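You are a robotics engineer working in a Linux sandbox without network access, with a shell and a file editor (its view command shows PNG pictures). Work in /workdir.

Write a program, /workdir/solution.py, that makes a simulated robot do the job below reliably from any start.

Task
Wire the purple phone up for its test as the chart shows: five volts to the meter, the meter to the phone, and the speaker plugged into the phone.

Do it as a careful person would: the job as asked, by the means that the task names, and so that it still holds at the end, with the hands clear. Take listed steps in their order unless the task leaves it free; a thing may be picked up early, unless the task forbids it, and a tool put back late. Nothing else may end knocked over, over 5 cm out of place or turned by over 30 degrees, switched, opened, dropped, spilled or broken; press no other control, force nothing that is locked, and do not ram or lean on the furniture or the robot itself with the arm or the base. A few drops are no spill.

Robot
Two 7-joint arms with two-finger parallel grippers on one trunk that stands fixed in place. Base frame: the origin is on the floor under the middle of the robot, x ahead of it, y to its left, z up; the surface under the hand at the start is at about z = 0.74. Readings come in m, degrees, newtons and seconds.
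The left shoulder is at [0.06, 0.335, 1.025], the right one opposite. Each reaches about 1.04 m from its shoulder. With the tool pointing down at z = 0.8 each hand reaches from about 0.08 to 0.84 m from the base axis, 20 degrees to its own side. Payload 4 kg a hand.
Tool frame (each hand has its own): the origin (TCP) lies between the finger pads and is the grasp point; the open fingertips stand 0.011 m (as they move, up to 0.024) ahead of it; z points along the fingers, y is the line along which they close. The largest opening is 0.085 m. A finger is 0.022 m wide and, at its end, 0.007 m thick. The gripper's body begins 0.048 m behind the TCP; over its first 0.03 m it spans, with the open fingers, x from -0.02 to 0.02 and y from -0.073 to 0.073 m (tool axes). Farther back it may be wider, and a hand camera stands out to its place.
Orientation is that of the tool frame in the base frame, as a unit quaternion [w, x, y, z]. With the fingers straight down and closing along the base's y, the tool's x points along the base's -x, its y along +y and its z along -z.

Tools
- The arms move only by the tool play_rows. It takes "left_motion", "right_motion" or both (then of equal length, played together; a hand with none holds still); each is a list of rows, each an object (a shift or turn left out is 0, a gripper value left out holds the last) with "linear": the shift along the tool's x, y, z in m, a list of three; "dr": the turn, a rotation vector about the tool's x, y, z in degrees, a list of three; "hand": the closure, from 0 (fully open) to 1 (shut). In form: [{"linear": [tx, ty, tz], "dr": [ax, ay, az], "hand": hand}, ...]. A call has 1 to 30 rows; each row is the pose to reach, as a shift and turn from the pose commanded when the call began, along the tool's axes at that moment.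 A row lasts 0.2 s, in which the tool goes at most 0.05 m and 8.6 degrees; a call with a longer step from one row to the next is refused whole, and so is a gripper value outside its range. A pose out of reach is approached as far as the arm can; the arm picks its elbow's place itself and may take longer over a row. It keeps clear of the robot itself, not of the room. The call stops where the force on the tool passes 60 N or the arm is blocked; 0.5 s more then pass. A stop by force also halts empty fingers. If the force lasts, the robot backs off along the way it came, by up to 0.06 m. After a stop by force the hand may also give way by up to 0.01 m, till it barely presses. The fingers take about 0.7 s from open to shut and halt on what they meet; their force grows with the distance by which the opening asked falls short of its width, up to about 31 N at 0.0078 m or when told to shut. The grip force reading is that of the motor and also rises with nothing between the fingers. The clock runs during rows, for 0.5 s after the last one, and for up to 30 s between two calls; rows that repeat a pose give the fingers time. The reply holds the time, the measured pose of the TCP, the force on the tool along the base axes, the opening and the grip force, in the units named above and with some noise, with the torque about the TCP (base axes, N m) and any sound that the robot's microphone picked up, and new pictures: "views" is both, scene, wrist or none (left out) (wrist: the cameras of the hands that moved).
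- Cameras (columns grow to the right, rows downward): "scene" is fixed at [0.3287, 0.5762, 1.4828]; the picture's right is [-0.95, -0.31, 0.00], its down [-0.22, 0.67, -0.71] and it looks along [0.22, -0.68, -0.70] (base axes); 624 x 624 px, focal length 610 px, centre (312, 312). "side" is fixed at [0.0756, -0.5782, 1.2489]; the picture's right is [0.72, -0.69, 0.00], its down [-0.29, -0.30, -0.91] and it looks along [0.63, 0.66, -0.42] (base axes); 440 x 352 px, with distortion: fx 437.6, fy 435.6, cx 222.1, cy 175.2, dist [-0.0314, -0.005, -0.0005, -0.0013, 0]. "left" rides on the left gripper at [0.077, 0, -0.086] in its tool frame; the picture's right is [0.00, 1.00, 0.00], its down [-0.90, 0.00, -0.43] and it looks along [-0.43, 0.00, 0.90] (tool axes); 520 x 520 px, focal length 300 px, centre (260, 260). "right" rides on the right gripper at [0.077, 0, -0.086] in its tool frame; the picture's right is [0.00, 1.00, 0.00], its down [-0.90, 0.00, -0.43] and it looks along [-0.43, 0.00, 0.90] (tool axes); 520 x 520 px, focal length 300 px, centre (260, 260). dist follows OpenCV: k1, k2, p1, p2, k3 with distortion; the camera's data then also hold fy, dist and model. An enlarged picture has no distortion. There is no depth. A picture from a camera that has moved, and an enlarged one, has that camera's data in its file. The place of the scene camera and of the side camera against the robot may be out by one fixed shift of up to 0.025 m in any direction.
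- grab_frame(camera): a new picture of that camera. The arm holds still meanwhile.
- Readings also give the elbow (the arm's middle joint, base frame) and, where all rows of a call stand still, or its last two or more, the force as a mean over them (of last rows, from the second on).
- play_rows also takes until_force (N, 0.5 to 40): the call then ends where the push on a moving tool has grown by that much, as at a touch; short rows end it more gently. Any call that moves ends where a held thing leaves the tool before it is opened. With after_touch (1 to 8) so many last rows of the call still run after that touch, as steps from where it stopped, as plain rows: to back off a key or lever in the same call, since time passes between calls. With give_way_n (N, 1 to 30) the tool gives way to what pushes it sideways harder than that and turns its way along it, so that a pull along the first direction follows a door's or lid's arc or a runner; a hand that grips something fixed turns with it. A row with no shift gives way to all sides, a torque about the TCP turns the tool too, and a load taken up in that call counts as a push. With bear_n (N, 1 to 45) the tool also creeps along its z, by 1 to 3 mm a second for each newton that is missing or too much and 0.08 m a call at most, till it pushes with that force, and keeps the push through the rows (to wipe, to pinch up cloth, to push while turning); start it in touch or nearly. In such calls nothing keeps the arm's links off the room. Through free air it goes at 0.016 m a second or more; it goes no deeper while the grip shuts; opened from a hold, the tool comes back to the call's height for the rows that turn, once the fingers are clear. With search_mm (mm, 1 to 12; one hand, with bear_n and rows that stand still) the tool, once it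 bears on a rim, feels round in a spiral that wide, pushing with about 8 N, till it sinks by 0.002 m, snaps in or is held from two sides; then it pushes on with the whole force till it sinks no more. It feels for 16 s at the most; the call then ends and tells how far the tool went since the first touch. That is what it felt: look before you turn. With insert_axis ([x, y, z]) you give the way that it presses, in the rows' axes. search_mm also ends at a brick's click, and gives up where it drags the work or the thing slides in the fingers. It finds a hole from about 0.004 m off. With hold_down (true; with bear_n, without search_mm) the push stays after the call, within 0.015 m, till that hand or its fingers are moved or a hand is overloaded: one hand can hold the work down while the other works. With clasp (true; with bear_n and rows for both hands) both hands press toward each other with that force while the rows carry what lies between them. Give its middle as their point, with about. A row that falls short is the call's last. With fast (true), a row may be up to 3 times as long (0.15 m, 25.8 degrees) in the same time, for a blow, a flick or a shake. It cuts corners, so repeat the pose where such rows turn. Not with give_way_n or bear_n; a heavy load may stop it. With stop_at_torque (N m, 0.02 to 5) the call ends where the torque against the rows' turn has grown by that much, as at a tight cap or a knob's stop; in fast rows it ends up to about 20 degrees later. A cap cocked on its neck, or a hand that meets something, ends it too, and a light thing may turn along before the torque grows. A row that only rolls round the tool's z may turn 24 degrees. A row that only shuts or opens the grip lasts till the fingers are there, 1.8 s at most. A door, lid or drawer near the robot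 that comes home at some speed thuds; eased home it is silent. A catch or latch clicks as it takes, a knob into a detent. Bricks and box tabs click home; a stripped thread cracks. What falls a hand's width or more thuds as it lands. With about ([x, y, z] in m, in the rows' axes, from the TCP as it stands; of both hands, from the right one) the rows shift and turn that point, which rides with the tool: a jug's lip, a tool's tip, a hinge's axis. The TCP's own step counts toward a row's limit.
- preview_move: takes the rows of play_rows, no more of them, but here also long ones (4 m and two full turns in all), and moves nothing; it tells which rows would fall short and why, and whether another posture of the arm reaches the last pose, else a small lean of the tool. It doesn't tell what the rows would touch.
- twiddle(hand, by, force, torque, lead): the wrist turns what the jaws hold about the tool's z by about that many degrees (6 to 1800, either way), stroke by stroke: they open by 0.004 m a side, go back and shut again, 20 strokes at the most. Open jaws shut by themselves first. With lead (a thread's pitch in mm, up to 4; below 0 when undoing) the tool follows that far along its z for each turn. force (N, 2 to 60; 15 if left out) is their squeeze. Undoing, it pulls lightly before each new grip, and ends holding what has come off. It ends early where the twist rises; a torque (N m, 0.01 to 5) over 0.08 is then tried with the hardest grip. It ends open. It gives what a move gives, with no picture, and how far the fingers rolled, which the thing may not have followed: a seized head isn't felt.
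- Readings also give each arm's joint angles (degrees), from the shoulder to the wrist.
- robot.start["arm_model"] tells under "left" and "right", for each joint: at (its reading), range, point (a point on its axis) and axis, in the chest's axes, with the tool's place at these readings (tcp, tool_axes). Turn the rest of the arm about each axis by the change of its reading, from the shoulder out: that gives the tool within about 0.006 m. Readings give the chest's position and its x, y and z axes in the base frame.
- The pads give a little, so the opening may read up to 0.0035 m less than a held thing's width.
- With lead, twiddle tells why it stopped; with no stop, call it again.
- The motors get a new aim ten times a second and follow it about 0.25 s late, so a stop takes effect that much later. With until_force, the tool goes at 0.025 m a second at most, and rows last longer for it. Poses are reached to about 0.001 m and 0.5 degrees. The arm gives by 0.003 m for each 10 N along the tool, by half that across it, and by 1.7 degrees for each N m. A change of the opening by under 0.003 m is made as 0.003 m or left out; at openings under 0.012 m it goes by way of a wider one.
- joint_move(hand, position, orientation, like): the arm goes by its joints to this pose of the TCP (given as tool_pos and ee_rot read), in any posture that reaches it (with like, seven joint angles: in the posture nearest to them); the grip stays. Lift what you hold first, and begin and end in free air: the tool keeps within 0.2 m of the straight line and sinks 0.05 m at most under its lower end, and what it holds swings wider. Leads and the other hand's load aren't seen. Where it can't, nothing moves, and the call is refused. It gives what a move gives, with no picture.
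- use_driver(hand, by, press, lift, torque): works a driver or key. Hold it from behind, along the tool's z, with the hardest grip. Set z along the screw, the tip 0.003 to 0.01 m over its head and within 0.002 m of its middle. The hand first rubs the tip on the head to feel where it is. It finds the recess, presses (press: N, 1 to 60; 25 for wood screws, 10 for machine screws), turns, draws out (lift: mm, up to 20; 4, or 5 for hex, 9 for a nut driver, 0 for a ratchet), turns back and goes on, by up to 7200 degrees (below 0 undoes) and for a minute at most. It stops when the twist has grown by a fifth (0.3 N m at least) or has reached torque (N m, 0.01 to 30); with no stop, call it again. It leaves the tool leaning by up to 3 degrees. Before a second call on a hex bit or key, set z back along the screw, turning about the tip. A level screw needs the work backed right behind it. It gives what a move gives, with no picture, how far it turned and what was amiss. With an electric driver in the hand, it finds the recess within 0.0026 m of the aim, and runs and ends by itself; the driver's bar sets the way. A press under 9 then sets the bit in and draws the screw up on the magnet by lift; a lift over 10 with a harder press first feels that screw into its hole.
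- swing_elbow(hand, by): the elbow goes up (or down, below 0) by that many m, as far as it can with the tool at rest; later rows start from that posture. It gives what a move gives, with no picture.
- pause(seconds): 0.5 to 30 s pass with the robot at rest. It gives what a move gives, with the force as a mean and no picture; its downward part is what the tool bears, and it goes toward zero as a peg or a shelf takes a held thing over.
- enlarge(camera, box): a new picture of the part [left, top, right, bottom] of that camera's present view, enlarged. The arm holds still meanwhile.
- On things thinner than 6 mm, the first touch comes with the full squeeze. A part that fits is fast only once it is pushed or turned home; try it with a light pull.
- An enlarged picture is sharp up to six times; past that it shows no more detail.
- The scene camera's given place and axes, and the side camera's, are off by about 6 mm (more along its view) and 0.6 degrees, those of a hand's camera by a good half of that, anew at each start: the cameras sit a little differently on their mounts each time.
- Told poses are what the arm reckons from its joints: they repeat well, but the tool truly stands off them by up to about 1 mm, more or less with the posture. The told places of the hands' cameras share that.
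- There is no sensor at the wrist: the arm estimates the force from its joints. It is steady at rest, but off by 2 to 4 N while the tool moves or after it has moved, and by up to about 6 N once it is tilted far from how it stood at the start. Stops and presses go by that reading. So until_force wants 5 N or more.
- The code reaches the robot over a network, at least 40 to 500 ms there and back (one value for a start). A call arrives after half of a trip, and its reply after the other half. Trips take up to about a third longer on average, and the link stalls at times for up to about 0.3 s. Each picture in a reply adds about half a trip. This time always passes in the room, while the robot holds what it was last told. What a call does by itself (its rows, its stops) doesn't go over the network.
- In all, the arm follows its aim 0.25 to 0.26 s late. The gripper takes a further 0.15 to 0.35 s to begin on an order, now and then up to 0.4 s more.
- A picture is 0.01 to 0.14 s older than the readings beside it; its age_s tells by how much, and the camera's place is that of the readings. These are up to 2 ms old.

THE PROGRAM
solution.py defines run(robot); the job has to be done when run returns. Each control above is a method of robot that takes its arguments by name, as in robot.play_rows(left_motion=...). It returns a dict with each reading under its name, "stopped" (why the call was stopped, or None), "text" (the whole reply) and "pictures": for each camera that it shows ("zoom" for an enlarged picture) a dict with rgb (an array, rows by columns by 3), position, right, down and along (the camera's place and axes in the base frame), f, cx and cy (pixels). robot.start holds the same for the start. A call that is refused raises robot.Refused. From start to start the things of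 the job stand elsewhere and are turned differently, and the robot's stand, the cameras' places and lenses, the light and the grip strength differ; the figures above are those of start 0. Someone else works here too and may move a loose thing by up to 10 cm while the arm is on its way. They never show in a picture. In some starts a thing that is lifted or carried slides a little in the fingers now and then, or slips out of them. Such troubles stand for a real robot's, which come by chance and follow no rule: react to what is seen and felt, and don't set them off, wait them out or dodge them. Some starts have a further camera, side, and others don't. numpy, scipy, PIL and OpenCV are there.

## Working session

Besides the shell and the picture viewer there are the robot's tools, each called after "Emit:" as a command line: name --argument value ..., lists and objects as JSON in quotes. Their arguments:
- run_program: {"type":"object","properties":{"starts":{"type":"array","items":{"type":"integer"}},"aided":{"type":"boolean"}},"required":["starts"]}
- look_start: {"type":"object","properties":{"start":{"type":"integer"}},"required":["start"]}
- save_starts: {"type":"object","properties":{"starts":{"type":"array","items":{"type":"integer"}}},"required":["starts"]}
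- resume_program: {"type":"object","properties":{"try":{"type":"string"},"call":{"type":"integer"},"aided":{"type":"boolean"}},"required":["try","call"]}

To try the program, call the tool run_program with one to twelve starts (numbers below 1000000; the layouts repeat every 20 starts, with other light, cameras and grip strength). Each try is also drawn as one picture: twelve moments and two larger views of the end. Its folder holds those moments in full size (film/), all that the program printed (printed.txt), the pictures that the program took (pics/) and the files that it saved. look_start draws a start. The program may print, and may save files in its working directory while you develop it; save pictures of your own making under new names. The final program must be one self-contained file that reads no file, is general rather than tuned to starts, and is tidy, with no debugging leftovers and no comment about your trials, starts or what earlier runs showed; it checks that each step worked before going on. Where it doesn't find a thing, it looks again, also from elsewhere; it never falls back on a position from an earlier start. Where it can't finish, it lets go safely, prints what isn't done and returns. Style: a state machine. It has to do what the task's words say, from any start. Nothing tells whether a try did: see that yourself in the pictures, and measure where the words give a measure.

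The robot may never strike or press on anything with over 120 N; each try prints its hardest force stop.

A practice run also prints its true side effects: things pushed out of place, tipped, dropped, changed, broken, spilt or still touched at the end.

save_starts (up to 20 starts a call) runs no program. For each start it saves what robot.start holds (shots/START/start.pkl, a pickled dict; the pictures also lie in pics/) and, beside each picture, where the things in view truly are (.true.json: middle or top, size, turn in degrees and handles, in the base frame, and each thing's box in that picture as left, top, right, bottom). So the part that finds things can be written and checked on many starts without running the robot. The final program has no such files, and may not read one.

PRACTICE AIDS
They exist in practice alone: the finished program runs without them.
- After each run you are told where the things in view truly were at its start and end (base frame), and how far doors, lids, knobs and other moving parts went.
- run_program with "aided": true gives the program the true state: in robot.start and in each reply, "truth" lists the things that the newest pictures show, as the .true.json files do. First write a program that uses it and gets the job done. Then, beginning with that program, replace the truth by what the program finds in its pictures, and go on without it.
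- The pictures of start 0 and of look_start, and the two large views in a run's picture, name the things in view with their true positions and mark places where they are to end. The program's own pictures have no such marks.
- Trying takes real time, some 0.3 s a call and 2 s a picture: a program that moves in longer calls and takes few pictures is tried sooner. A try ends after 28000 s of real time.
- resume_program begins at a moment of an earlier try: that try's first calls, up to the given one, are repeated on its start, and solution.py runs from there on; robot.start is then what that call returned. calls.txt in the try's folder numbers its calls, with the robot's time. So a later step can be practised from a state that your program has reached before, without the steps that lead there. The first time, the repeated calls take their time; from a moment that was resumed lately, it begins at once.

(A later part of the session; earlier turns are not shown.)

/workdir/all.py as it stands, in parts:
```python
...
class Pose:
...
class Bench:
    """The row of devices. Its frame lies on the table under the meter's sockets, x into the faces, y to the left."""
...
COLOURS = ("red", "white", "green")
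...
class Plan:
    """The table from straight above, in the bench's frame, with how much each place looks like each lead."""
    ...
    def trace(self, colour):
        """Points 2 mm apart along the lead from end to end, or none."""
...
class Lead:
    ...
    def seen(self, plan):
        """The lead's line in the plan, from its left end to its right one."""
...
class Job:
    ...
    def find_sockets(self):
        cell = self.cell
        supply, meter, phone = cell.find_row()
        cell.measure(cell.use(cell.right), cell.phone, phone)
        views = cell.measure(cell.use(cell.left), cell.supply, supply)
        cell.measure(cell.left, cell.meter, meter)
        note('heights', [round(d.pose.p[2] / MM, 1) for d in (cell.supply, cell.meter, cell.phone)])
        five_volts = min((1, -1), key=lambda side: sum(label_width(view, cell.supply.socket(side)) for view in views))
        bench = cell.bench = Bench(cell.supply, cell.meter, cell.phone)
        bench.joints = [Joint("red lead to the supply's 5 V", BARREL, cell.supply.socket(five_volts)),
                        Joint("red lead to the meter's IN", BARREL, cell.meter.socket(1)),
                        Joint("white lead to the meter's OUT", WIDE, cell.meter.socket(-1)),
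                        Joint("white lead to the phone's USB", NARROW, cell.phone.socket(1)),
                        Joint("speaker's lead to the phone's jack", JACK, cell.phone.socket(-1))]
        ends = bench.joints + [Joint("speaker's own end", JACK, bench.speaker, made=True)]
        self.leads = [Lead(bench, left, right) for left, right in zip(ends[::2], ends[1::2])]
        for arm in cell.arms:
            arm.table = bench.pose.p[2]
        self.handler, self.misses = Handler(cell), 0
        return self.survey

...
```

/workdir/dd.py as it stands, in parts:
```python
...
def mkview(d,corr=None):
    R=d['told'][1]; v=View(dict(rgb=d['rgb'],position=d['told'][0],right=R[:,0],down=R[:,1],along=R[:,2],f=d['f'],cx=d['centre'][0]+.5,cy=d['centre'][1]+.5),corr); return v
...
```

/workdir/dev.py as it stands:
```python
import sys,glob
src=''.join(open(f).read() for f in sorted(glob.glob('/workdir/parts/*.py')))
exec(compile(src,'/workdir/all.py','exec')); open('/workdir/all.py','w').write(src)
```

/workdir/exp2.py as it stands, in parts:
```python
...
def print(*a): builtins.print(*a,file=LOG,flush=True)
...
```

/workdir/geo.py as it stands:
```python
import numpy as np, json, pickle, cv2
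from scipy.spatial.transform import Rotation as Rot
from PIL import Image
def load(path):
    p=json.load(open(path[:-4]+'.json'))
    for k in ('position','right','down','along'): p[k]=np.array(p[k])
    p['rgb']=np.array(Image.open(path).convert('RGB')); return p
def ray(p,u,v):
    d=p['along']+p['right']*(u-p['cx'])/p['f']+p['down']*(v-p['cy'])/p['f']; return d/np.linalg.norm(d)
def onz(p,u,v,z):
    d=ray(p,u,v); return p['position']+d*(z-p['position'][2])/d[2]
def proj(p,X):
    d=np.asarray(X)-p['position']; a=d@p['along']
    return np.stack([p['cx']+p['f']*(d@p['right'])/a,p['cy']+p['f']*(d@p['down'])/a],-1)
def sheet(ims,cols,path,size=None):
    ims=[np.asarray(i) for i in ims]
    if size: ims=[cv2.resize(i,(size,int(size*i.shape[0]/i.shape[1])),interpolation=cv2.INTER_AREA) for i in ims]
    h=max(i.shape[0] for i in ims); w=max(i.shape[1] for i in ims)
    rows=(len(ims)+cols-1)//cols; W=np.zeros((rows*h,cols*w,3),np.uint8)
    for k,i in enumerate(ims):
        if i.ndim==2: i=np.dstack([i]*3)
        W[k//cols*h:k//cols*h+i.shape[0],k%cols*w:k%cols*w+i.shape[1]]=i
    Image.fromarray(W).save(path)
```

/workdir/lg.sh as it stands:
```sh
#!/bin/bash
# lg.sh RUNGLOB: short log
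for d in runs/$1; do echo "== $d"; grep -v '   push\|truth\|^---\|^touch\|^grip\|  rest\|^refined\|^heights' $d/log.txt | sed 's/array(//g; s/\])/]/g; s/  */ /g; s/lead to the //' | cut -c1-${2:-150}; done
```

```bash
cd /workdir && grep -v '^---\|^touch\|^refined\|^heights' runs/019_start79/log.txt | sed 's/array(//g; s/\])/]/g; s/  */ /g; s/lead to the //' | cut -c1-170; ls runs/019_start79 runs/019_start79/film
```

```text
way red white 0.0 10.8 False
way red green 0.0 0.0 False
plugs [('barrel', 0.93, [-143., -54.], -16), ('barrel', 0.89, [-110., 41.], -13)]
 try red meter's IN left 10 4.4 27
grip 0.0108 40.6
slid 0.4
 push 3 0.0 [-0.9 0.6 -0.9] False
 push 6 2.6 [ 1.8 0.4 -1.2] False
 push 9 6.5 [ 3.6 0.3 -1. ] False
 push 12 9.7 [ 4.3 0. -1.2] False
 push 15 14.3 [ 5.1 -0. -1.5] False
 push 18 18.3 [ 6.2 -0.3 -1. ] False
 push 21 16.2 [ 9.8 -0.2 -1.3] True
 rest [ 0.4 -0.2 -1.1] [-2. -2.7 -2.2]
 gap barrel 0.2
plugs [('barrel', 0.73, [-33., 73.], -27)]
 try red supply's 5 V left 10 1.1 -1
 try red supply's 5 V right 10 1.1 -1
 try red supply's 5 V left 18 1.1 23
 try red supply's 5 V right 18 1.1 16
relay red 29 140 left 0 20 [-75. 90.] [-158. 86.] -18 2
grip 0.0032 40.3
plugs [('barrel', 0.87, [-114., 106.], 27)]
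 try red supply's 5 V left 10 3.8 19
grip 0.0108 41.0
slid 0.2
 push 3 1.0 [-0.1 -0.2 -1.3] False
 push 6 3.4 [ 2. -0.4 -1.6] False
 push 9 7.9 [ 2. -0.4 -1.6] False
 push 12 9.7 [ 4.6 -0.2 -1. ] False
 push 15 12.9 [ 5.6 -0.2 -1. ] False
 push 18 13.3 [ 9. -0.3 -0.7] True
 rest [-0.4 -0.2 -0.5] [-0.5 0.3 0.6]
 gap barrel -0.0
way white green 0.0 0.0 False
plugs [('wide', 0.92, [-156., 115.], 29), ('narrow', 0.9, [-96., -14.], 8)]
 try white meter's OUT left 10 4.2 12
grip 0.016 40.8
slid -0.2
 push 3 0.6 [-0.3 -0.2 -1. ] False
 push 6 3.1 [ 1.8 -0.2 -1.2] False
 push 9 6.2 [ 3.4 -0.3 -1.1] False
 push 12 9.5 [ 4.3 -0.3 -1.1] False
 push 15 9.6 [ 7.6 -0.2 -1.2] True
 rest [-0.2 -0.2 -1. ] [-1.6 0.2 0. ]
 gap wide 0.6
plugs [('narrow', 0.87, [-44., -12.], 80)]
 try white phone's USB right 10 0.0 -1
 try white phone's USB left 10 0.0 -1
 try white phone's USB right 18 0.0 -1
 try white phone's USB left 18 0.0 -1
relay white 41 70 left 0 25 [-61. -76.] [-155. -125.] 62 150
grip 0.0029 40.8
plugs [('narrow', 0.91, [-195., -76.], 127)]
 try white phone's USB right 10 4.1 -64
 try white phone's USB left 10 4.1 28
grip 0.0121 40.6
slid -1.0
 push 3 -0.0 [-0.5 0. -0.2] False
 push 6 2.8 [ 1. -0.3 -0.5] False
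 push 9 5.8 [ 2.2 -0.1 -0.4] False
 push 12 9.2 [ 3.2 -0.3 -0.2] False
 push 15 15.1 [ 3.2 -0.4 -0.2] False
 push 18 14.1 [ 5.9 -0.3 -0.5] True
 rest [ 0.9 -0.2 -0.6] [-0.9 0.4 -0.4]
 gap narrow -0.0
plugs [('jack', 0.76, [ -99., -179.], -7)]
 try speaker's phone's jack right 10 4.7 31
grip 0.0095 41.3
slid -1.4
 push 3 0.0 [-0.1 -0. -0.1] False
 push 6 0.7 [ 3.1 0.4 -0.2] False
 push 9 2.0 [ 5.2 0.3 -0.3] False
 push 12 3.2 [ 8.2 0.3 -0.4] False
 push 15 5.8 [ 9.5 0.3 -0.5] False
 push 18 6.8 [11.1 0.4 -0.3] False
 push 21 8.5 [14.7 0.4 -0.2] True
 rest [ 0.5 0.4 -0.1] [-3. 2.3 0.8]
 gap jack 0.6
 gap barrel -0.0
 gap barrel 0.6
 gap wide 1.0
 gap narrow 0.2
 gap jack 0.8
runs/019_start79:
calls.txt
data3.pkl
film
film.png
log.txt
pics
plan_0035.png
plan_0069.png
plan_0095.png
plan_0126.png
plan_0159.png
plan_0192.png
plan_0235.png
printed.txt
solution.py

runs/019_start79/film:
00_0s.png
01_22s.png
02_39s.png
03_63s.png
04_80s.png
05_99s.png
06_118s.png
07_138s.png
08_166s.png
09_212s.png
10_252s.png
11_287s.png
```

View /workdir/runs/019_start79/film.png

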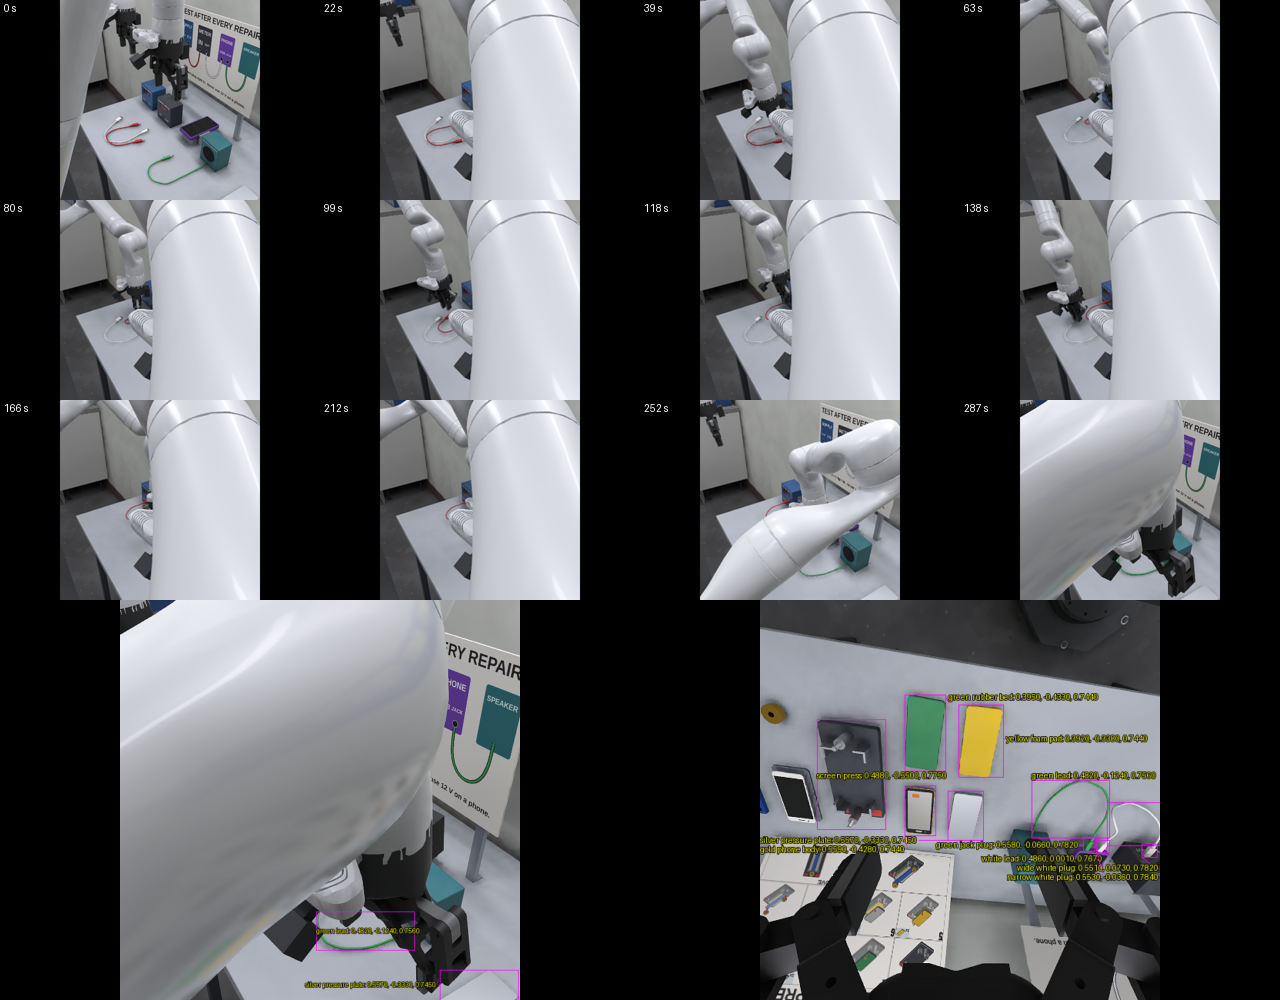

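```bash
cd /workdir && cat dd.py; cat > pk.py <<'E'
import pickle, sys, numpy as np, cv2, glob
ims=[]
for run in sys.argv[1].split(','):
  for d in sorted(glob.glob('runs/'+run)):
    D=pickle.load(open(d+'/data3.pkl','rb'))
    for e in D:
        if e['tag'] in sys.argv[2].split(',') and e.get('kind') in sys.argv[3].split(','):
            im=cv2.resize(e['rgb'][...,::-1],(400,400)).copy()
            cv2.putText(im,f"{d[-7:]} {e['tag']} {e['kind']} {e['time']:.0f}",(3,15),0,.5,(0,255,255),1); ims.append(im)
c=4
while len(ims)%c: ims.append(ims[0]*0)
cv2.imwrite('v/b.png',np.vstack([np.hstack(ims[i:i+c]) for i in range(0,len(ims),c)]))
E
python3 pk.py 019_start79 taken,carried,pressed,released narrow,wide
```

```text
from dev import *
from geo import sheet
import pickle, glob
np.set_printoptions(suppress=True,precision=4,linewidth=170)
def mkview(d,corr=None):
    R=d['told'][1]; v=View(dict(rgb=d['rgb'],position=d['told'][0],right=R[:,0],down=R[:,1],along=R[:,2],f=d['f'],cx=d['centre'][0]+.5,cy=d['centre'][1]+.5),corr); return v
def data(pattern='*'):
    for f in sorted(glob.glob(f'/workdir/runs/{pattern}/data.pkl')): yield f.split('/')[-2],pickle.load(open(f,'rb'))
def lab(i,t):
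    i=np.ascontiguousarray(np.clip(i,0,255).astype('uint8')[::-1,::-1]); cv2.putText(i,t,(3,22),0,.8,(255,255,0),2); return i
def mounts(D):
    out={}
    for h in ('left','right'):
        told=Pose(*D[h+'_pad0']['mount']); m=fit_mount([PadPicture(mkview(D[f'{h}_pad{s}']),s) for s in (-1,1)],told)
        out[h]=None if m is None else told.inverse()@m
    return out
def views(D,C,*keys): return [mkview(D[k],C[D[k]['arm']]) for k in keys]
def data2(pattern='*'):
    for f in sorted(glob.glob(f'/workdir/runs/{pattern}/data2.pkl')):
        D=pickle.load(open(f,'rb'))
        if 'devices' not in D: continue
        D['bench']=Bench(*(Device('',(),0,Pose(p,np.eye(3))) for p in D['devices']))
        yield f.split('/')[-2],D
```

View /workdir/v/b.png

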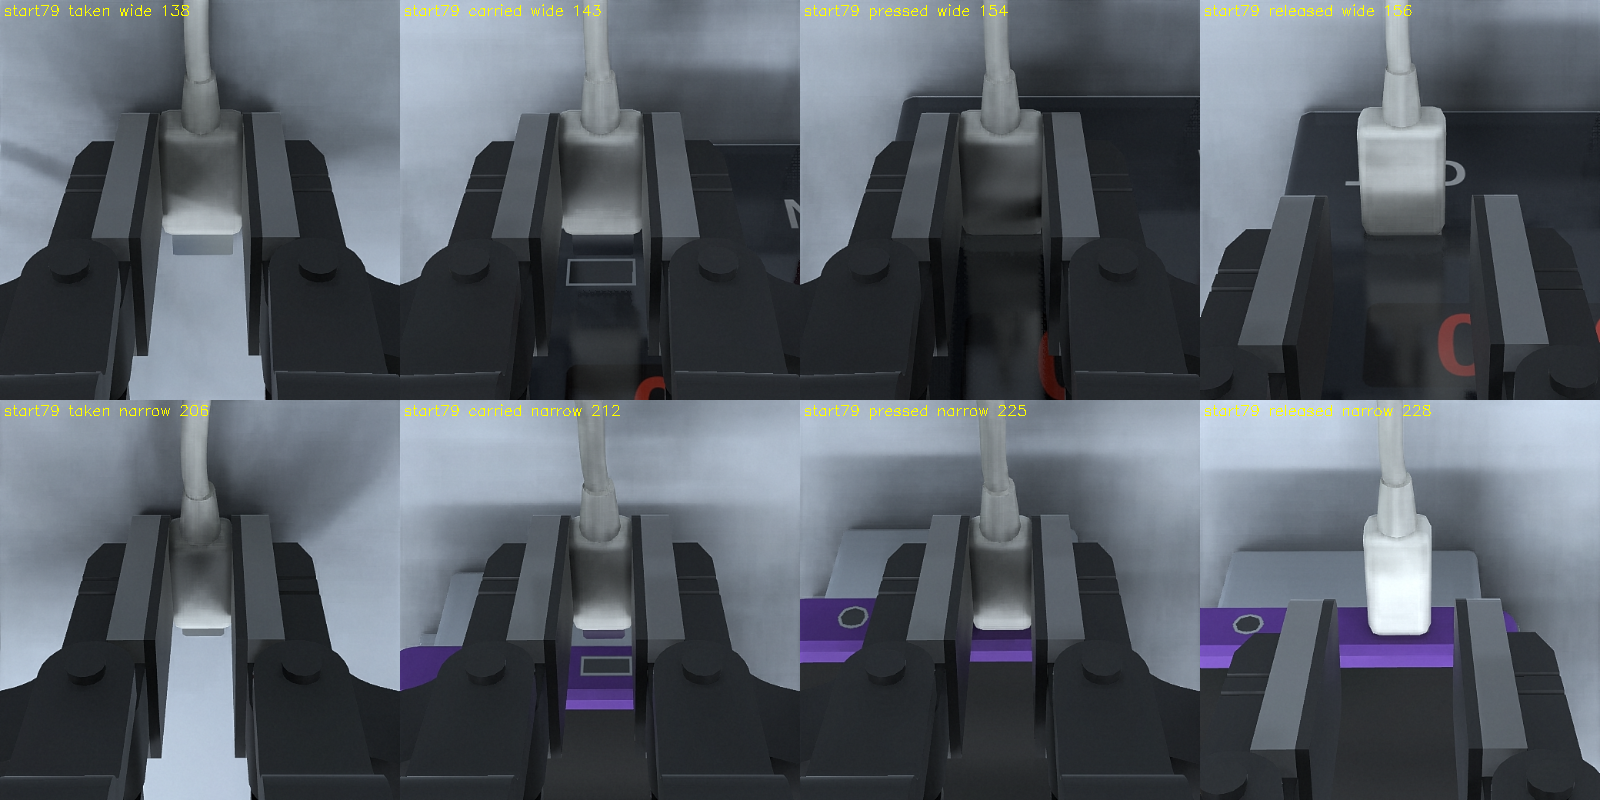

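```bash
cd /workdir && cat sp.py; python3 sp.py '019_start79' 4 400; cat t_lead.py | head -40
```

```text
import sys,glob,cv2,numpy as np
from geo import sheet
# sp.py RUN COLS SIZE [glob]: plans of a run
f=sorted(glob.glob(f'runs/{sys.argv[1]}/'+(sys.argv[4] if len(sys.argv)>4 else 'plan_*.png')))
ims=[]
for x in f:
    i=cv2.imread(x); s=int(sys.argv[3])/i.shape[1]; i=cv2.resize(i,None,fx=s,fy=s,interpolation=cv2.INTER_AREA); cv2.putText(i,x.split('/')[1][4:]+' '+x.split('/')[-1][:-4],(3,16),0,.5,(0,255,255),1); ims.append(i)
c=int(sys.argv[2]); h=max(i.shape[0] for i in ims); w=int(sys.argv[3])
out=np.zeros(((len(ims)+c-1)//c*h,c*w,3),'uint8')
for k,i in enumerate(ims): out[k//c*h:k//c*h+i.shape[0],k%c*w:k%c*w+i.shape[1]]=i[:,:w]
cv2.imwrite('v/b.png',out); print(len(ims))
7
from dd import *
import time,sys
KN={'red barrel plug':(BARREL,0),'wide white plug':(WIDE,.5),'narrow white plug':(NARROW,2),'green jack plug':(JACK,-2)}
def draw(plan,plugs=()):
    im=np.dstack([plan.seen*50.]*3)
    for c,col in (('red',(255,0,0)),('green',(0,255,0)),('white',(255,255,255))):
        im+=plan.leads[c][...,None]*np.array(col)*(.4+.6*plan.masks[c][...,None])
    im=im.clip(0,255).astype('uint8')
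    for p in plugs:
        w=p.kind.width/2; q=plan.cell(p.pose.out([[-.013,-w,0],[.013,-w,0],[.013+p.kind.tip,0,0],[.013,w,0],[-.013,w,0]]))
        cv2.polylines(im,[q.round().astype('int32')],True,(0,200,255),1)
    return np.ascontiguousarray(im[::-1,::-1])
def err(t,plugs):
    k,o=KN[t['name']]; T=Pose(np.array(t['centre'])+heading(t['yaw']+90)*o*MM,turn(t['yaw']+90))
    p=min(plugs,key=lambda p:np.linalg.norm(p.pose.p-T.p),default=None)
    if p is None or np.linalg.norm(p.pose.p-T.p)>.015: return f'{k.name}:MISS',None
    e=T.into(p.pose.p)*1000; return f"{k.name[0]}{'' if p.kind==k else '!'} {p.score:.2f} {e[0]:.1f},{e[1]:.1f},{wrap(p.pose.yaw-T.yaw):.0f}",p
if __name__=='__main__':
  ims=[]
  for n,D in data2():
    for h in ('left','right'):
        t=time.time(); plan=Plan(D['bench'],[mkview(D[f'{h}_survey{k}']) for k in (0,1)],.7*MM); P=sum((find_plugs(plan,c) for c in COLOURS),[])
        E=[err(t,P) for t in D['truth'] if t['name'] in KN]
        print(n[9:],h[0],' | '.join(e[0] for e in E),'EXTRA',[(p.kind.name,round(p.score,2)) for p in P if not any(p is e[1] for e in E)],round(time.time()-t,1))
        if h=='left': ims.append(draw(plan,P))
  sheet(ims,4,'v/a.png',480)
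```

View /workdir/v/b.png

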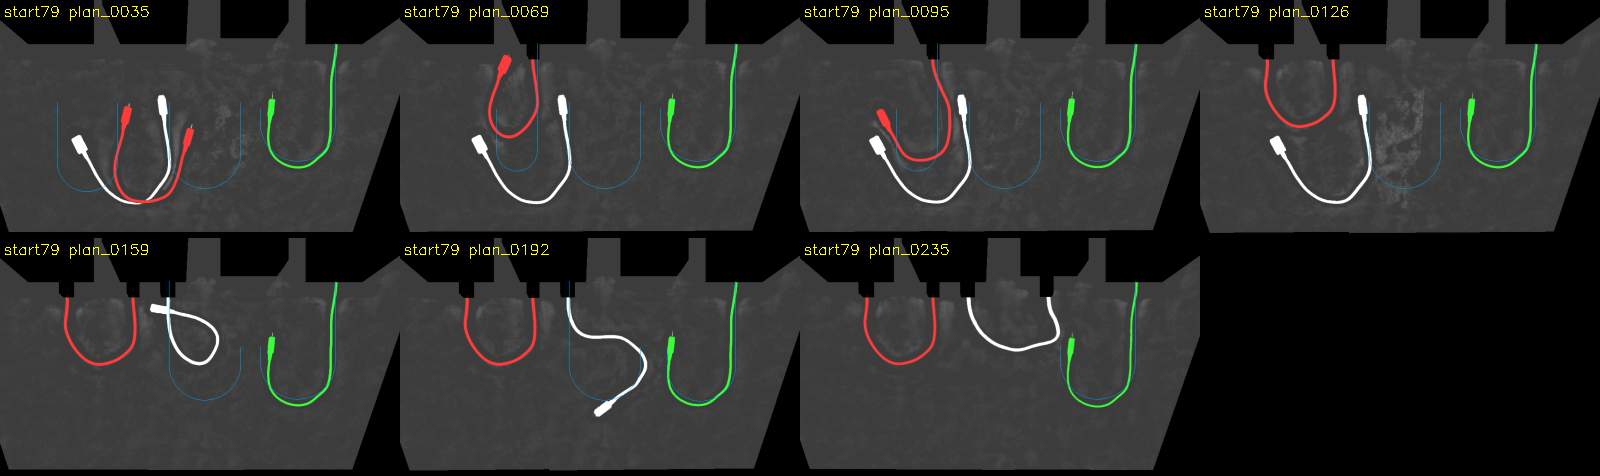

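```bash
cd /workdir && python3 -c "
from PIL import Image
a=Image.open('start0/pics/000_side.png'); b=Image.open('runs/019_start79/film/00_0s.png'); print(a.size,b.size)
o=Image.new('RGB',(1760,900)); o.paste(a.resize((880,704),Image.LANCZOS),(0,0)); o.paste(b.resize((880,880),Image.LANCZOS),(880,0)); o.save('v/a.png')"; ls start0/pics pics | head -30
```

```text
(440, 352) (640, 400)
pics:

start0/pics:
000_left.json
000_left.png
000_right.json
000_right.png
000_scene.json
000_scene.png
000_side.json
000_side.png
```

View /workdir/v/a.png

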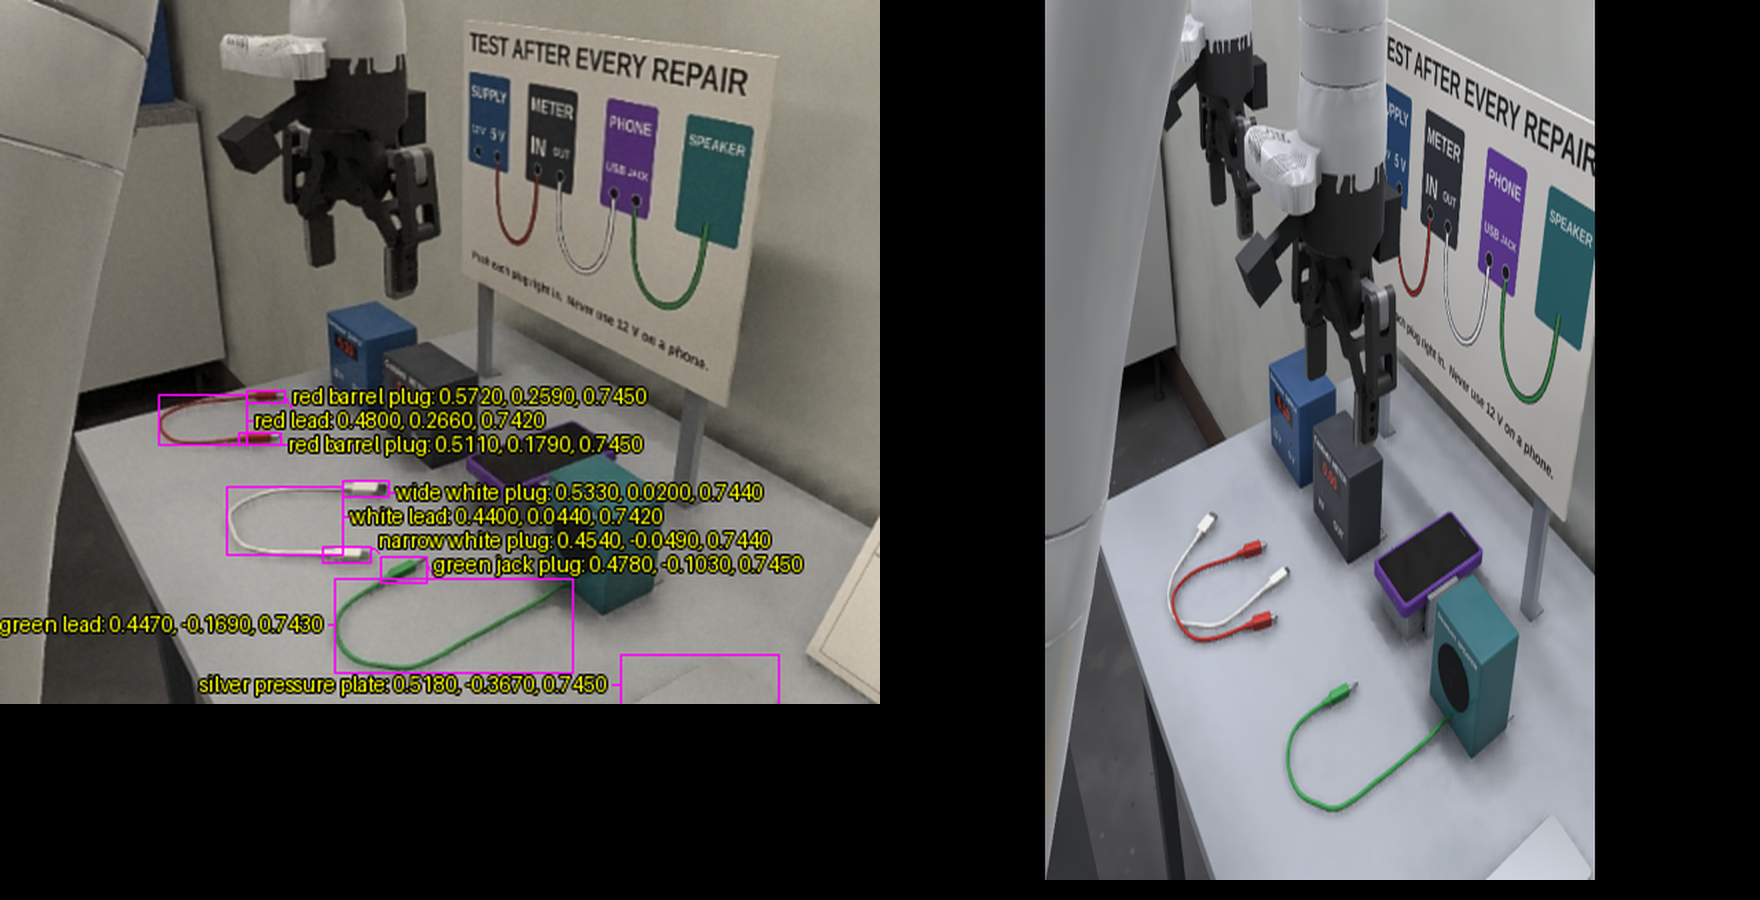

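```bash
cd /workdir && ./lg.sh '019_start7[37]' 130 | grep -v ' gap \| try '; python3 pk.py '019_start7[37]' taken,carried wide,narrow
```

```text
== runs/019_start73
swivel 65.46849298532348
way red white 0.0 0.0 False
way red green 0.0 0.0 False
plugs [('barrel', 0.82, [-58., 77.], -18), ('barrel', 0.72, [-27., 170.], -22)]
slid 0.0
plugs [('barrel', 0.86, [-110., 132.], 44)]
slid 0.8
way white green 0.0 4.0 False
plugs [('narrow', 0.94, [ -18., -188.], -1), ('wide', 0.94, [-20., -82.], 0)]
slid 2.8
SETBACK the wide plug doesn't sit in the fingers as it was taken
way white green 0.0 0.0 False
plugs [('narrow', 0.94, [-110., -133.], -15), ('wide', 0.92, [-70., -25.], -6)]
slid 2.2
SETBACK the wide plug doesn't sit in the fingers as it was taken
way white green 0.0 0.0 False
plugs [('wide', 0.9, [-71., -22.], -4), ('narrow', 0.85, [-105., -136.], -17)]
slid 1.8
plugs [('narrow', 0.93, [ -98., -143.], -36)]
relay white 121 150 right 0 25 [-130. -118.] [-156. -124.] -44 -38
plugs [('narrow', 0.93, [-124., -146.], -46)]
relay green 29 171 left 0 25 [-160. -173.] [-158. -193.] 7 9
plugs [('narrow', 0.93, [-124., -147.], -49)]
slid 1.6
plugs [('jack', 0.86, [-115., -180.], 8)]
slid 0.6
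== runs/019_start77
way red white 0.0 0.0 False
way red green 0.0 0.0 False
plugs [('barrel', 0.93, [-162., -44.], -20), ('barrel', 0.89, [-125., 48.], -20)]
slid 1.0
plugs [('barrel', 0.91, [-152., -35.], -67)]
slid 1.2
way white green 0.0 0.0 False
plugs [('narrow', 0.92, [ -88., -159.], 1), ('wide', 0.92, [-89., -54.], 5)]
slid 2.8
SETBACK the wide plug doesn't sit in the fingers as it was taken
way white green 0.0 0.0 False
plugs [('narrow', 0.94, [ -85., -155.], -24), ('wide', 0.92, [-70., -25.], 0)]
slid 3.6
SETBACK the wide plug doesn't sit in the fingers as it was taken
way white green 0.0 0.0 False
plugs [('wide', 0.89, [-69., -24.], 0), ('narrow', 0.89, [ -85., -154.], -20)]
slid 3.0
plugs [('narrow', 0.93, [ -83., -152.], -31)]
slid 2.2
SETBACK the narrow plug doesn't sit in the fingers as it was taken
plugs [('narrow', 0.85, [ -68., -136.], -19)]
slid 1.6
plugs [('jack', 0.86, [ -53., -207.], -3)]
slid 1.0
```

View /workdir/v/b.png

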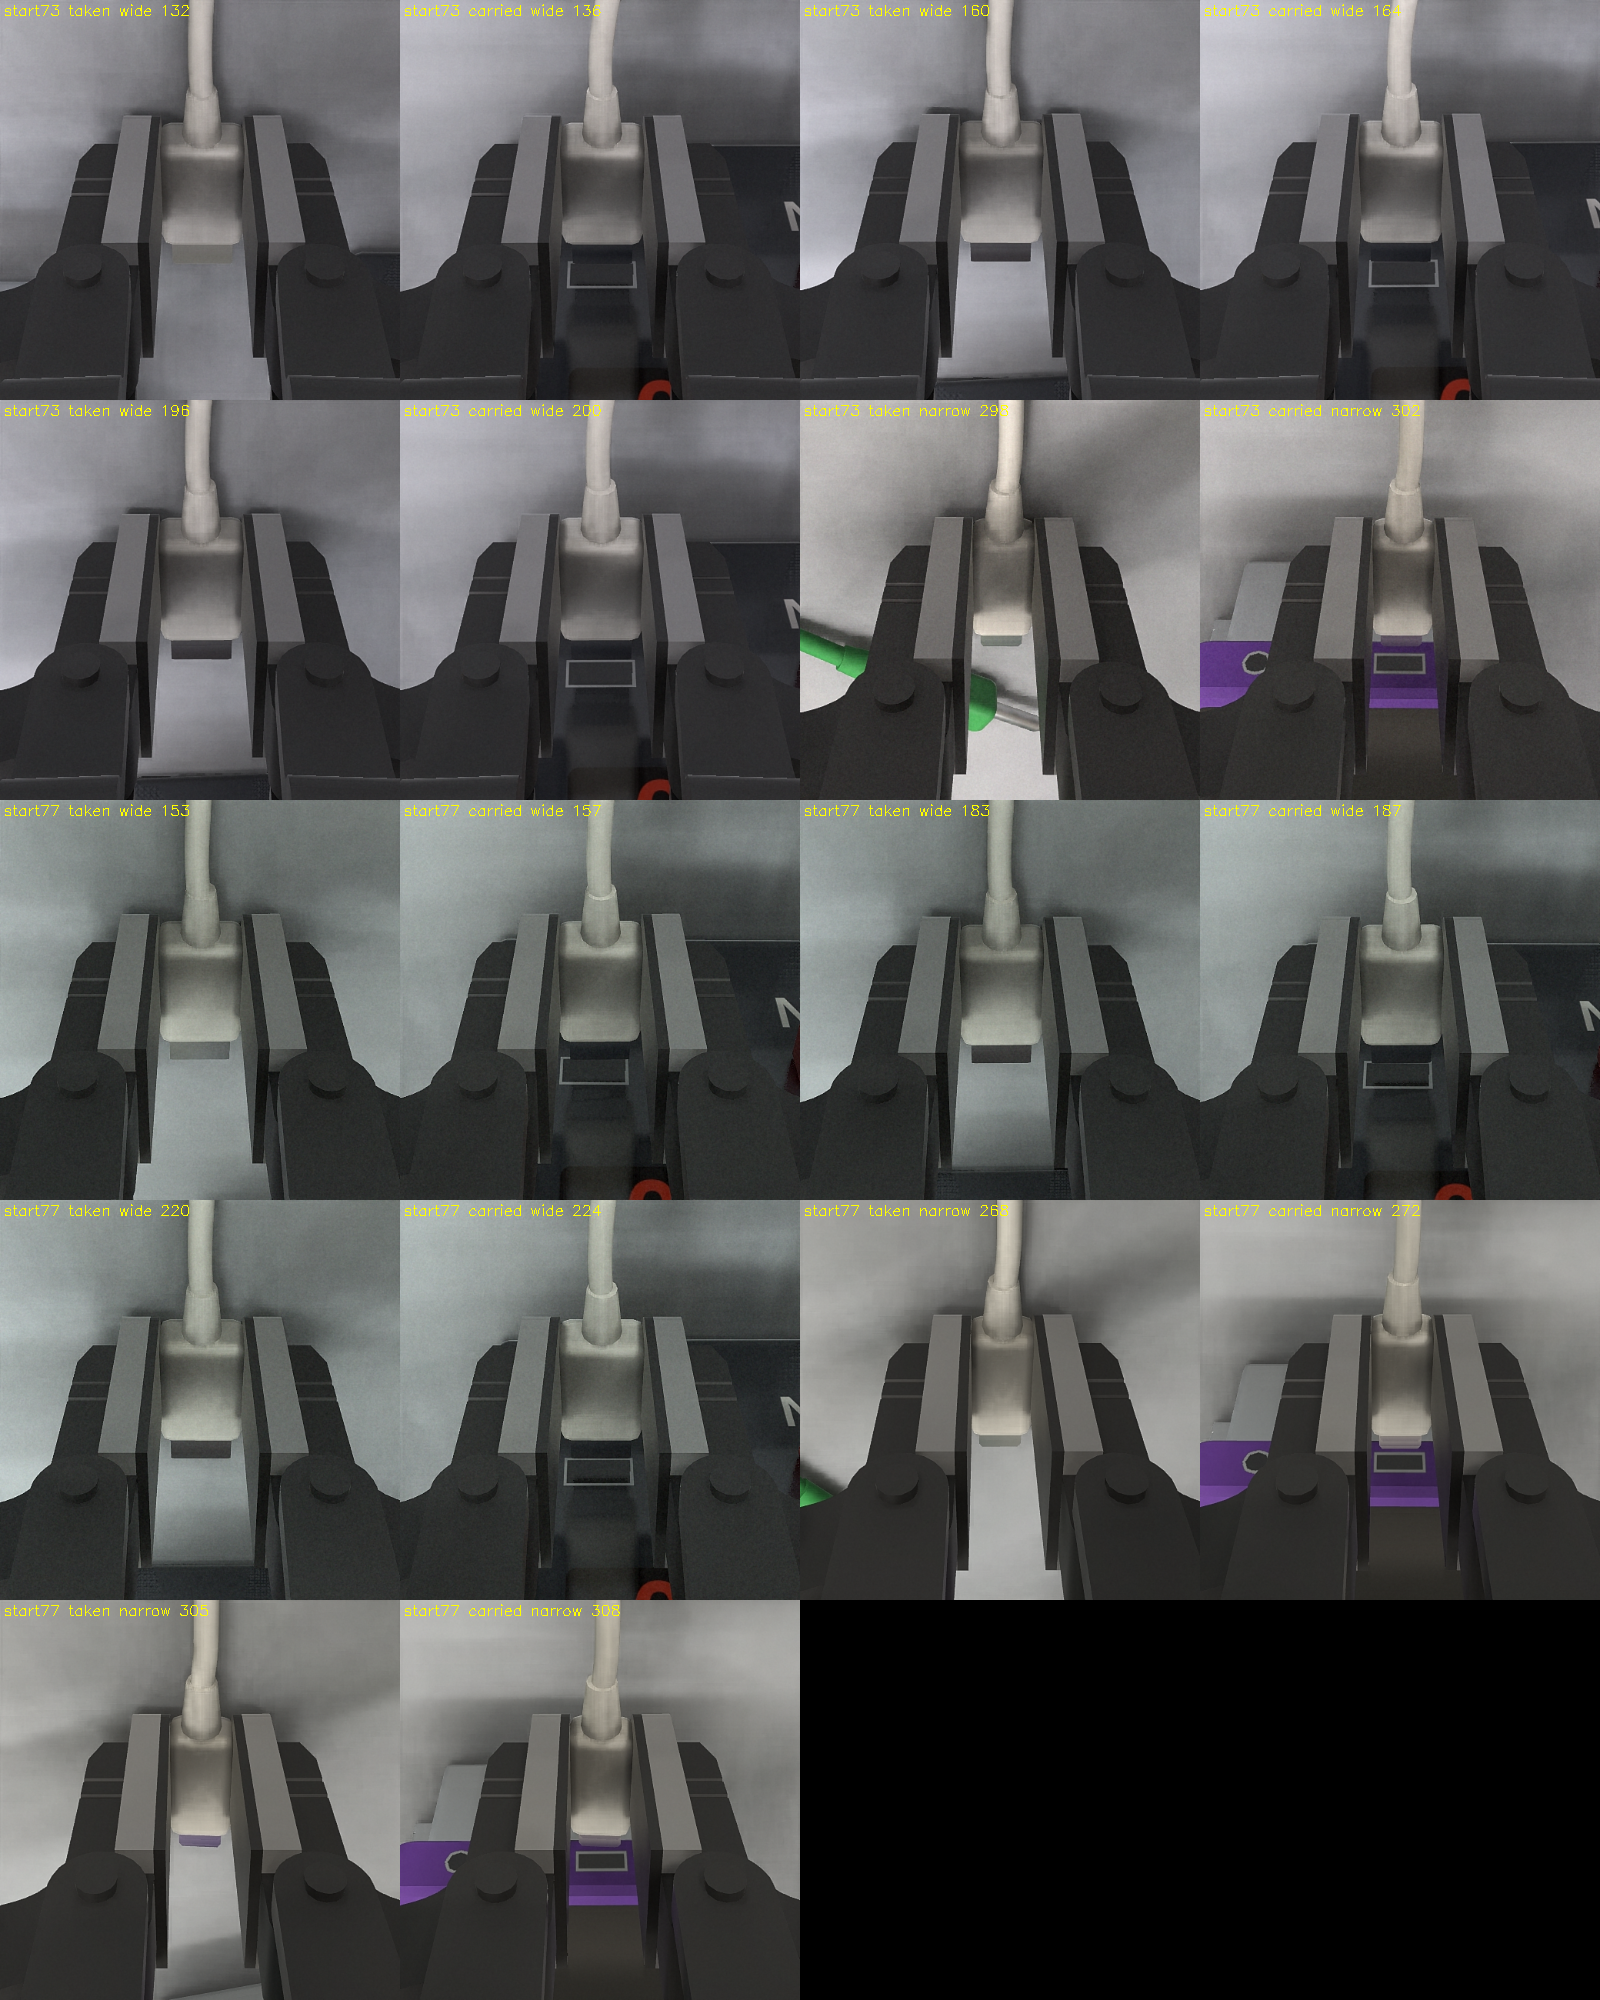

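```bash
cd /workdir && for d in runs/01[4-9]_*; do echo -n "$(basename $d): "; grep '^slid' $d/log.txt | cut -d' ' -f2 | tr '\n' ' '; echo -n ' | '; grep 'truth carried' $d/log.txt | sed 's/.*carried//; s/  */ /g' | tr '\n' ';' | cut -c1-260; echo; done
```

```text
014_start60:  | 
015_start60:  |  [-0.5 0.2 -0.1] 0 90; [-0.6 -0.3 0.2] 0 90; [-0.4 0.1 -0.1] -1 90; [-0.8 -0.2 0.6] 0 90; [0.6 0.1 0.3] 0 91;

015_start65:  |  [-0.2 0.1 1.1] 0 89; [ 0.2 -0.9 -0.4] 0 92; [-0.1 -0.1 -0.1] 0 90; [-0.1 -0.7 0.6] 0 90;

015_start68:  | 
016_start61: 0.0 0.4 0.0 3.6 3.6 0.8 1.2  |  [ 1. -0.3 2.4] 0 84; [0.9 0. 0.6] 1 90; [2.1 0.1 0.3] 0 95; [1.9 0. 0.5] 0 90; [1.1 0.1 0.6] 0 90; [ 2. -0.2 1.1] 0 90; [ 1. -0.1 1.1] 0 90;

016_start62: -0.6 0.6 3.0 -0.4 0.8 -0.4  |  [-0.4 -0.5 -0.7] -1 91; [ 0.8 -0.3 0.7] 0 90; [ 0.1 -0.2 0.3] 0 90; [-0.8 -0.9 1.5] 0 84; [ 0.3 -0.2 0.3] 0 90; [ 0.4 -0.2 -0.5] 0 90;

016_start67: 0.2 1.6 0.0 -0.8 -0.8  |  [ 0.2 -0.1 0.1] 1 90; [-0.3 0.5 1. ] 1 90; [0.2 0.3 0.3] -1 90; [-0.6 0.3 1. ] -1 84; [-0.7 0.1 -0.3] 1 92;

016_start68: -0.6 -0.2 -0.2 3.4 5.8 3.2 -0.2  |  [ 0.2 0.7 -0.3] 0 90; [0.6 0.9 0.2] 1 90; [1.6 1.1 0.1] 1 90; [0.6 0.1 0.7] 0 90; [ 2.2 -0.3 0.9] 0 90; [ 1.2 -0.1 1.1] 0 90; [0.3 0.2 0.3] 0 90;

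017_start61:  | 
018_start61: -0.6 0.2 2.2 1.8 1.0 0.0  |  [0.6 0.2 0.3] 0 90; [ 1.1 -0.1 0.9] 0 90; [ 1.9 -0.4 0.9] 0 90; [ 3.4 -0.1 1.1] -1 90; [ 1.2 -0.2 1.4] 0 90; [-0.1 -0.1 0.8] 0 90;

018_start62: 0.2 0.2 0.2 0.6 0.4  |  [ 0.7 0.3 -0. ] 0 90; [-0.4 -0.2 1. ] 0 90; [0.7 0.1 1. ] 0 90; [0.4 0.1 1. ] 1 90; [-0.2 -0.1 -0.4] 0 91;

018_start63: -0.4 0.6 0.4 0.0 0.4  |  [ 0.5 0.7 -0.1] 0 90; [0.6 0.5 0.4] 0 90; [1.6 0.2 0.7] 0 90; [ 0. -0.1 0.5] 0 90; [-0.3 0.3 0.3] 0 90;

018_start64: 1.4 1.8 1.8 -0.2 0.0  |  [ 0.4 -0.1 1. ] 0 90; [ 0.5 -0.5 1.7] 0 89; [-0.2 -0.8 0. ] 1 90; [ 0.8 -0.4 1. ] 0 90; [1. 0. 0.5] 0 90;

018_start66: 0.6 0.4 -0.4 1.4 1.2  |  [ 1. -0. 0.7] 0 90; [0.4 0.8 0.6] 0 90; [0.4 0.3 0.3] 0 90; [1.6 1.4 0.4] 0 90; [-0.5 0.9 0.6] 0 90;

018_start69: -0.8 -1.2 -0.8 -0.6 -1.4  |  [-0.6 -0. 0.4] 0 92; [-0.5 -0.7 0. ] 0 89; [-0.4 -0.6 0.7] 0 90; [-0.1 0.4 -0.9] -1 90; [ 0.1 -0.1 -0.8] 0 92;

019_start70: 0.0 -1.0 0.4 0.6 0.0  | 
019_start71: -1.4 -0.2 -0.8 -1.2 -1.0  | 
019_start72: 0.2 -1.0 -0.2 0.2 -0.4  | 
019_start73: 0.0 0.8 2.8 2.2 1.8 1.6 0.6  | 
019_start74: -0.8 0.4 0.2 -0.2 0.2  | 
019_start75: 0.4 0.0 0.6 -0.8 -0.8  | 
019_start76: 0.8 -0.2 1.0 1.2 -0.4  | 
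019_start77: 1.0 1.2 2.8 3.6 3.0 2.2 1.6 1.0  | 
019_start78: 0.2 -0.2 -0.4 0.6 0.4  | 
019_start79: 0.4 0.2 -0.2 -1.0 -1.4  | grep: runs/017_start61/log.txt: No such file or directory
grep: runs/017_start61/log.txt: No such file or directory
```

```bash
cd /workdir && cat dev.py | head -20; cat t_white.py | head -30; ls runs | wc -l; ls runs/*/data3.pkl | wc -l; nproc
```

```text
import sys,glob
src=''.join(open(f).read() for f in sorted(glob.glob('/workdir/parts/*.py')))
exec(compile(src,'/workdir/all.py','exec')); open('/workdir/all.py','w').write(src)
from t_lead import *
from geo import load
def raw(x):
    d=load(x); return View(d)
ims=[]
D=pickle.load(open('runs/015_start65/data3.pkl','rb')); B=Bench(*(Device('',(),0,Pose(p,np.eye(3))) for p in D[0]['bench']))
for a,b in (('036','037'),('049','050'),('055','056'),('067','068')):
    plan=Plan(B,[raw(f'runs/015_start65/pics/{n}_zoom.png') for n in (a,b)],.7*MM); P=sum((find_plugs(plan,c) for c in COLOURS),[])
    print([(p.kind.name,round(p.score,2)) for p in P],[len(plan.trace(c)) for c in COLOURS]); ims.append(draw(plan,P))
for n in ('041','060'):
    v=raw(f'runs/015_start65/pics/{n}_zoom.png'); plan=Plan(B,[v],.35*MM,v.at_height([260,260],.742),.002); ims.append(cv2.copyMakeBorder(draw(plan),0,200,0,550,0))
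for n,D in data2():
    for h in ('left','right'):
        plan=Plan(D['bench'],[mkview(D[f'{h}_survey{k}']) for k in (0,1)],.7*MM); P=sum((find_plugs(plan,c) for c in COLOURS),[])
        E=[err(t,P) for t in D['truth'] if t['name'] in KN and 'white' in t['name']]
        print(n[9:],h[0],' | '.join(e[0] for e in E),[(p.kind.name,round(p.score,2)) for p in P if p.kind.colour=='white' and not any(p is e[1] for e in E)],[len(plan.trace(c)) for c in COLOURS])
        if h=='left': ims.append(draw(plan,P))
ims=[cv2.resize(i,(360,214),interpolation=cv2.INTER_AREA) for i in ims]; ims+=[ims[0]*0]*(-len(ims)%4)
cv2.imwrite('v/a.png',np.vstack([np.hstack(ims[k:k+4]) for k in range(0,len(ims),4)])[...,::-1])
60
24
2
```

```bash
cd /workdir && cat > t_cache.py <<'E'
from dd import *
import os
def plans(pattern='*', survey=True):
    for f in sorted(glob.glob(f'runs/{pattern}/data3.pkl')):
        D=pickle.load(open(f,'rb'))
        for k,e in enumerate(D):
            if e['tag']=='plan' and (e['around'] is None)==survey and 'joints' in e:
                B=Bench.__new__(Bench); B.pose=Pose(*e['bench'][:2]); B.devices=e['bench'][2]; B.joints=[]
                yield f.split('/')[1]+f':{k}', Plan(B,[mkview(v) for v in e['views']],e['pixel'],e['around'],e['height']), e
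if __name__=='__main__':
    C=pickle.load(open('v/plans.pkl','rb')) if os.path.exists('v/plans.pkl') else {}
    for n,p,e in plans(sys.argv[1]):
        C[n]=dict(masks={c:np.packbits(m) for c,m in p.masks.items()},shape=p.seen.shape,bench=e['bench'],joints=e['joints'],old={c:p.trace(c) for c in COLOURS})
    pickle.dump(C,open('v/plans.pkl','wb')); print(len(C))
E
time python3 t_cache.py '*'
```

```text
168
real	2m20.326s
user	2m17.017s
sys	0m3.937s
```

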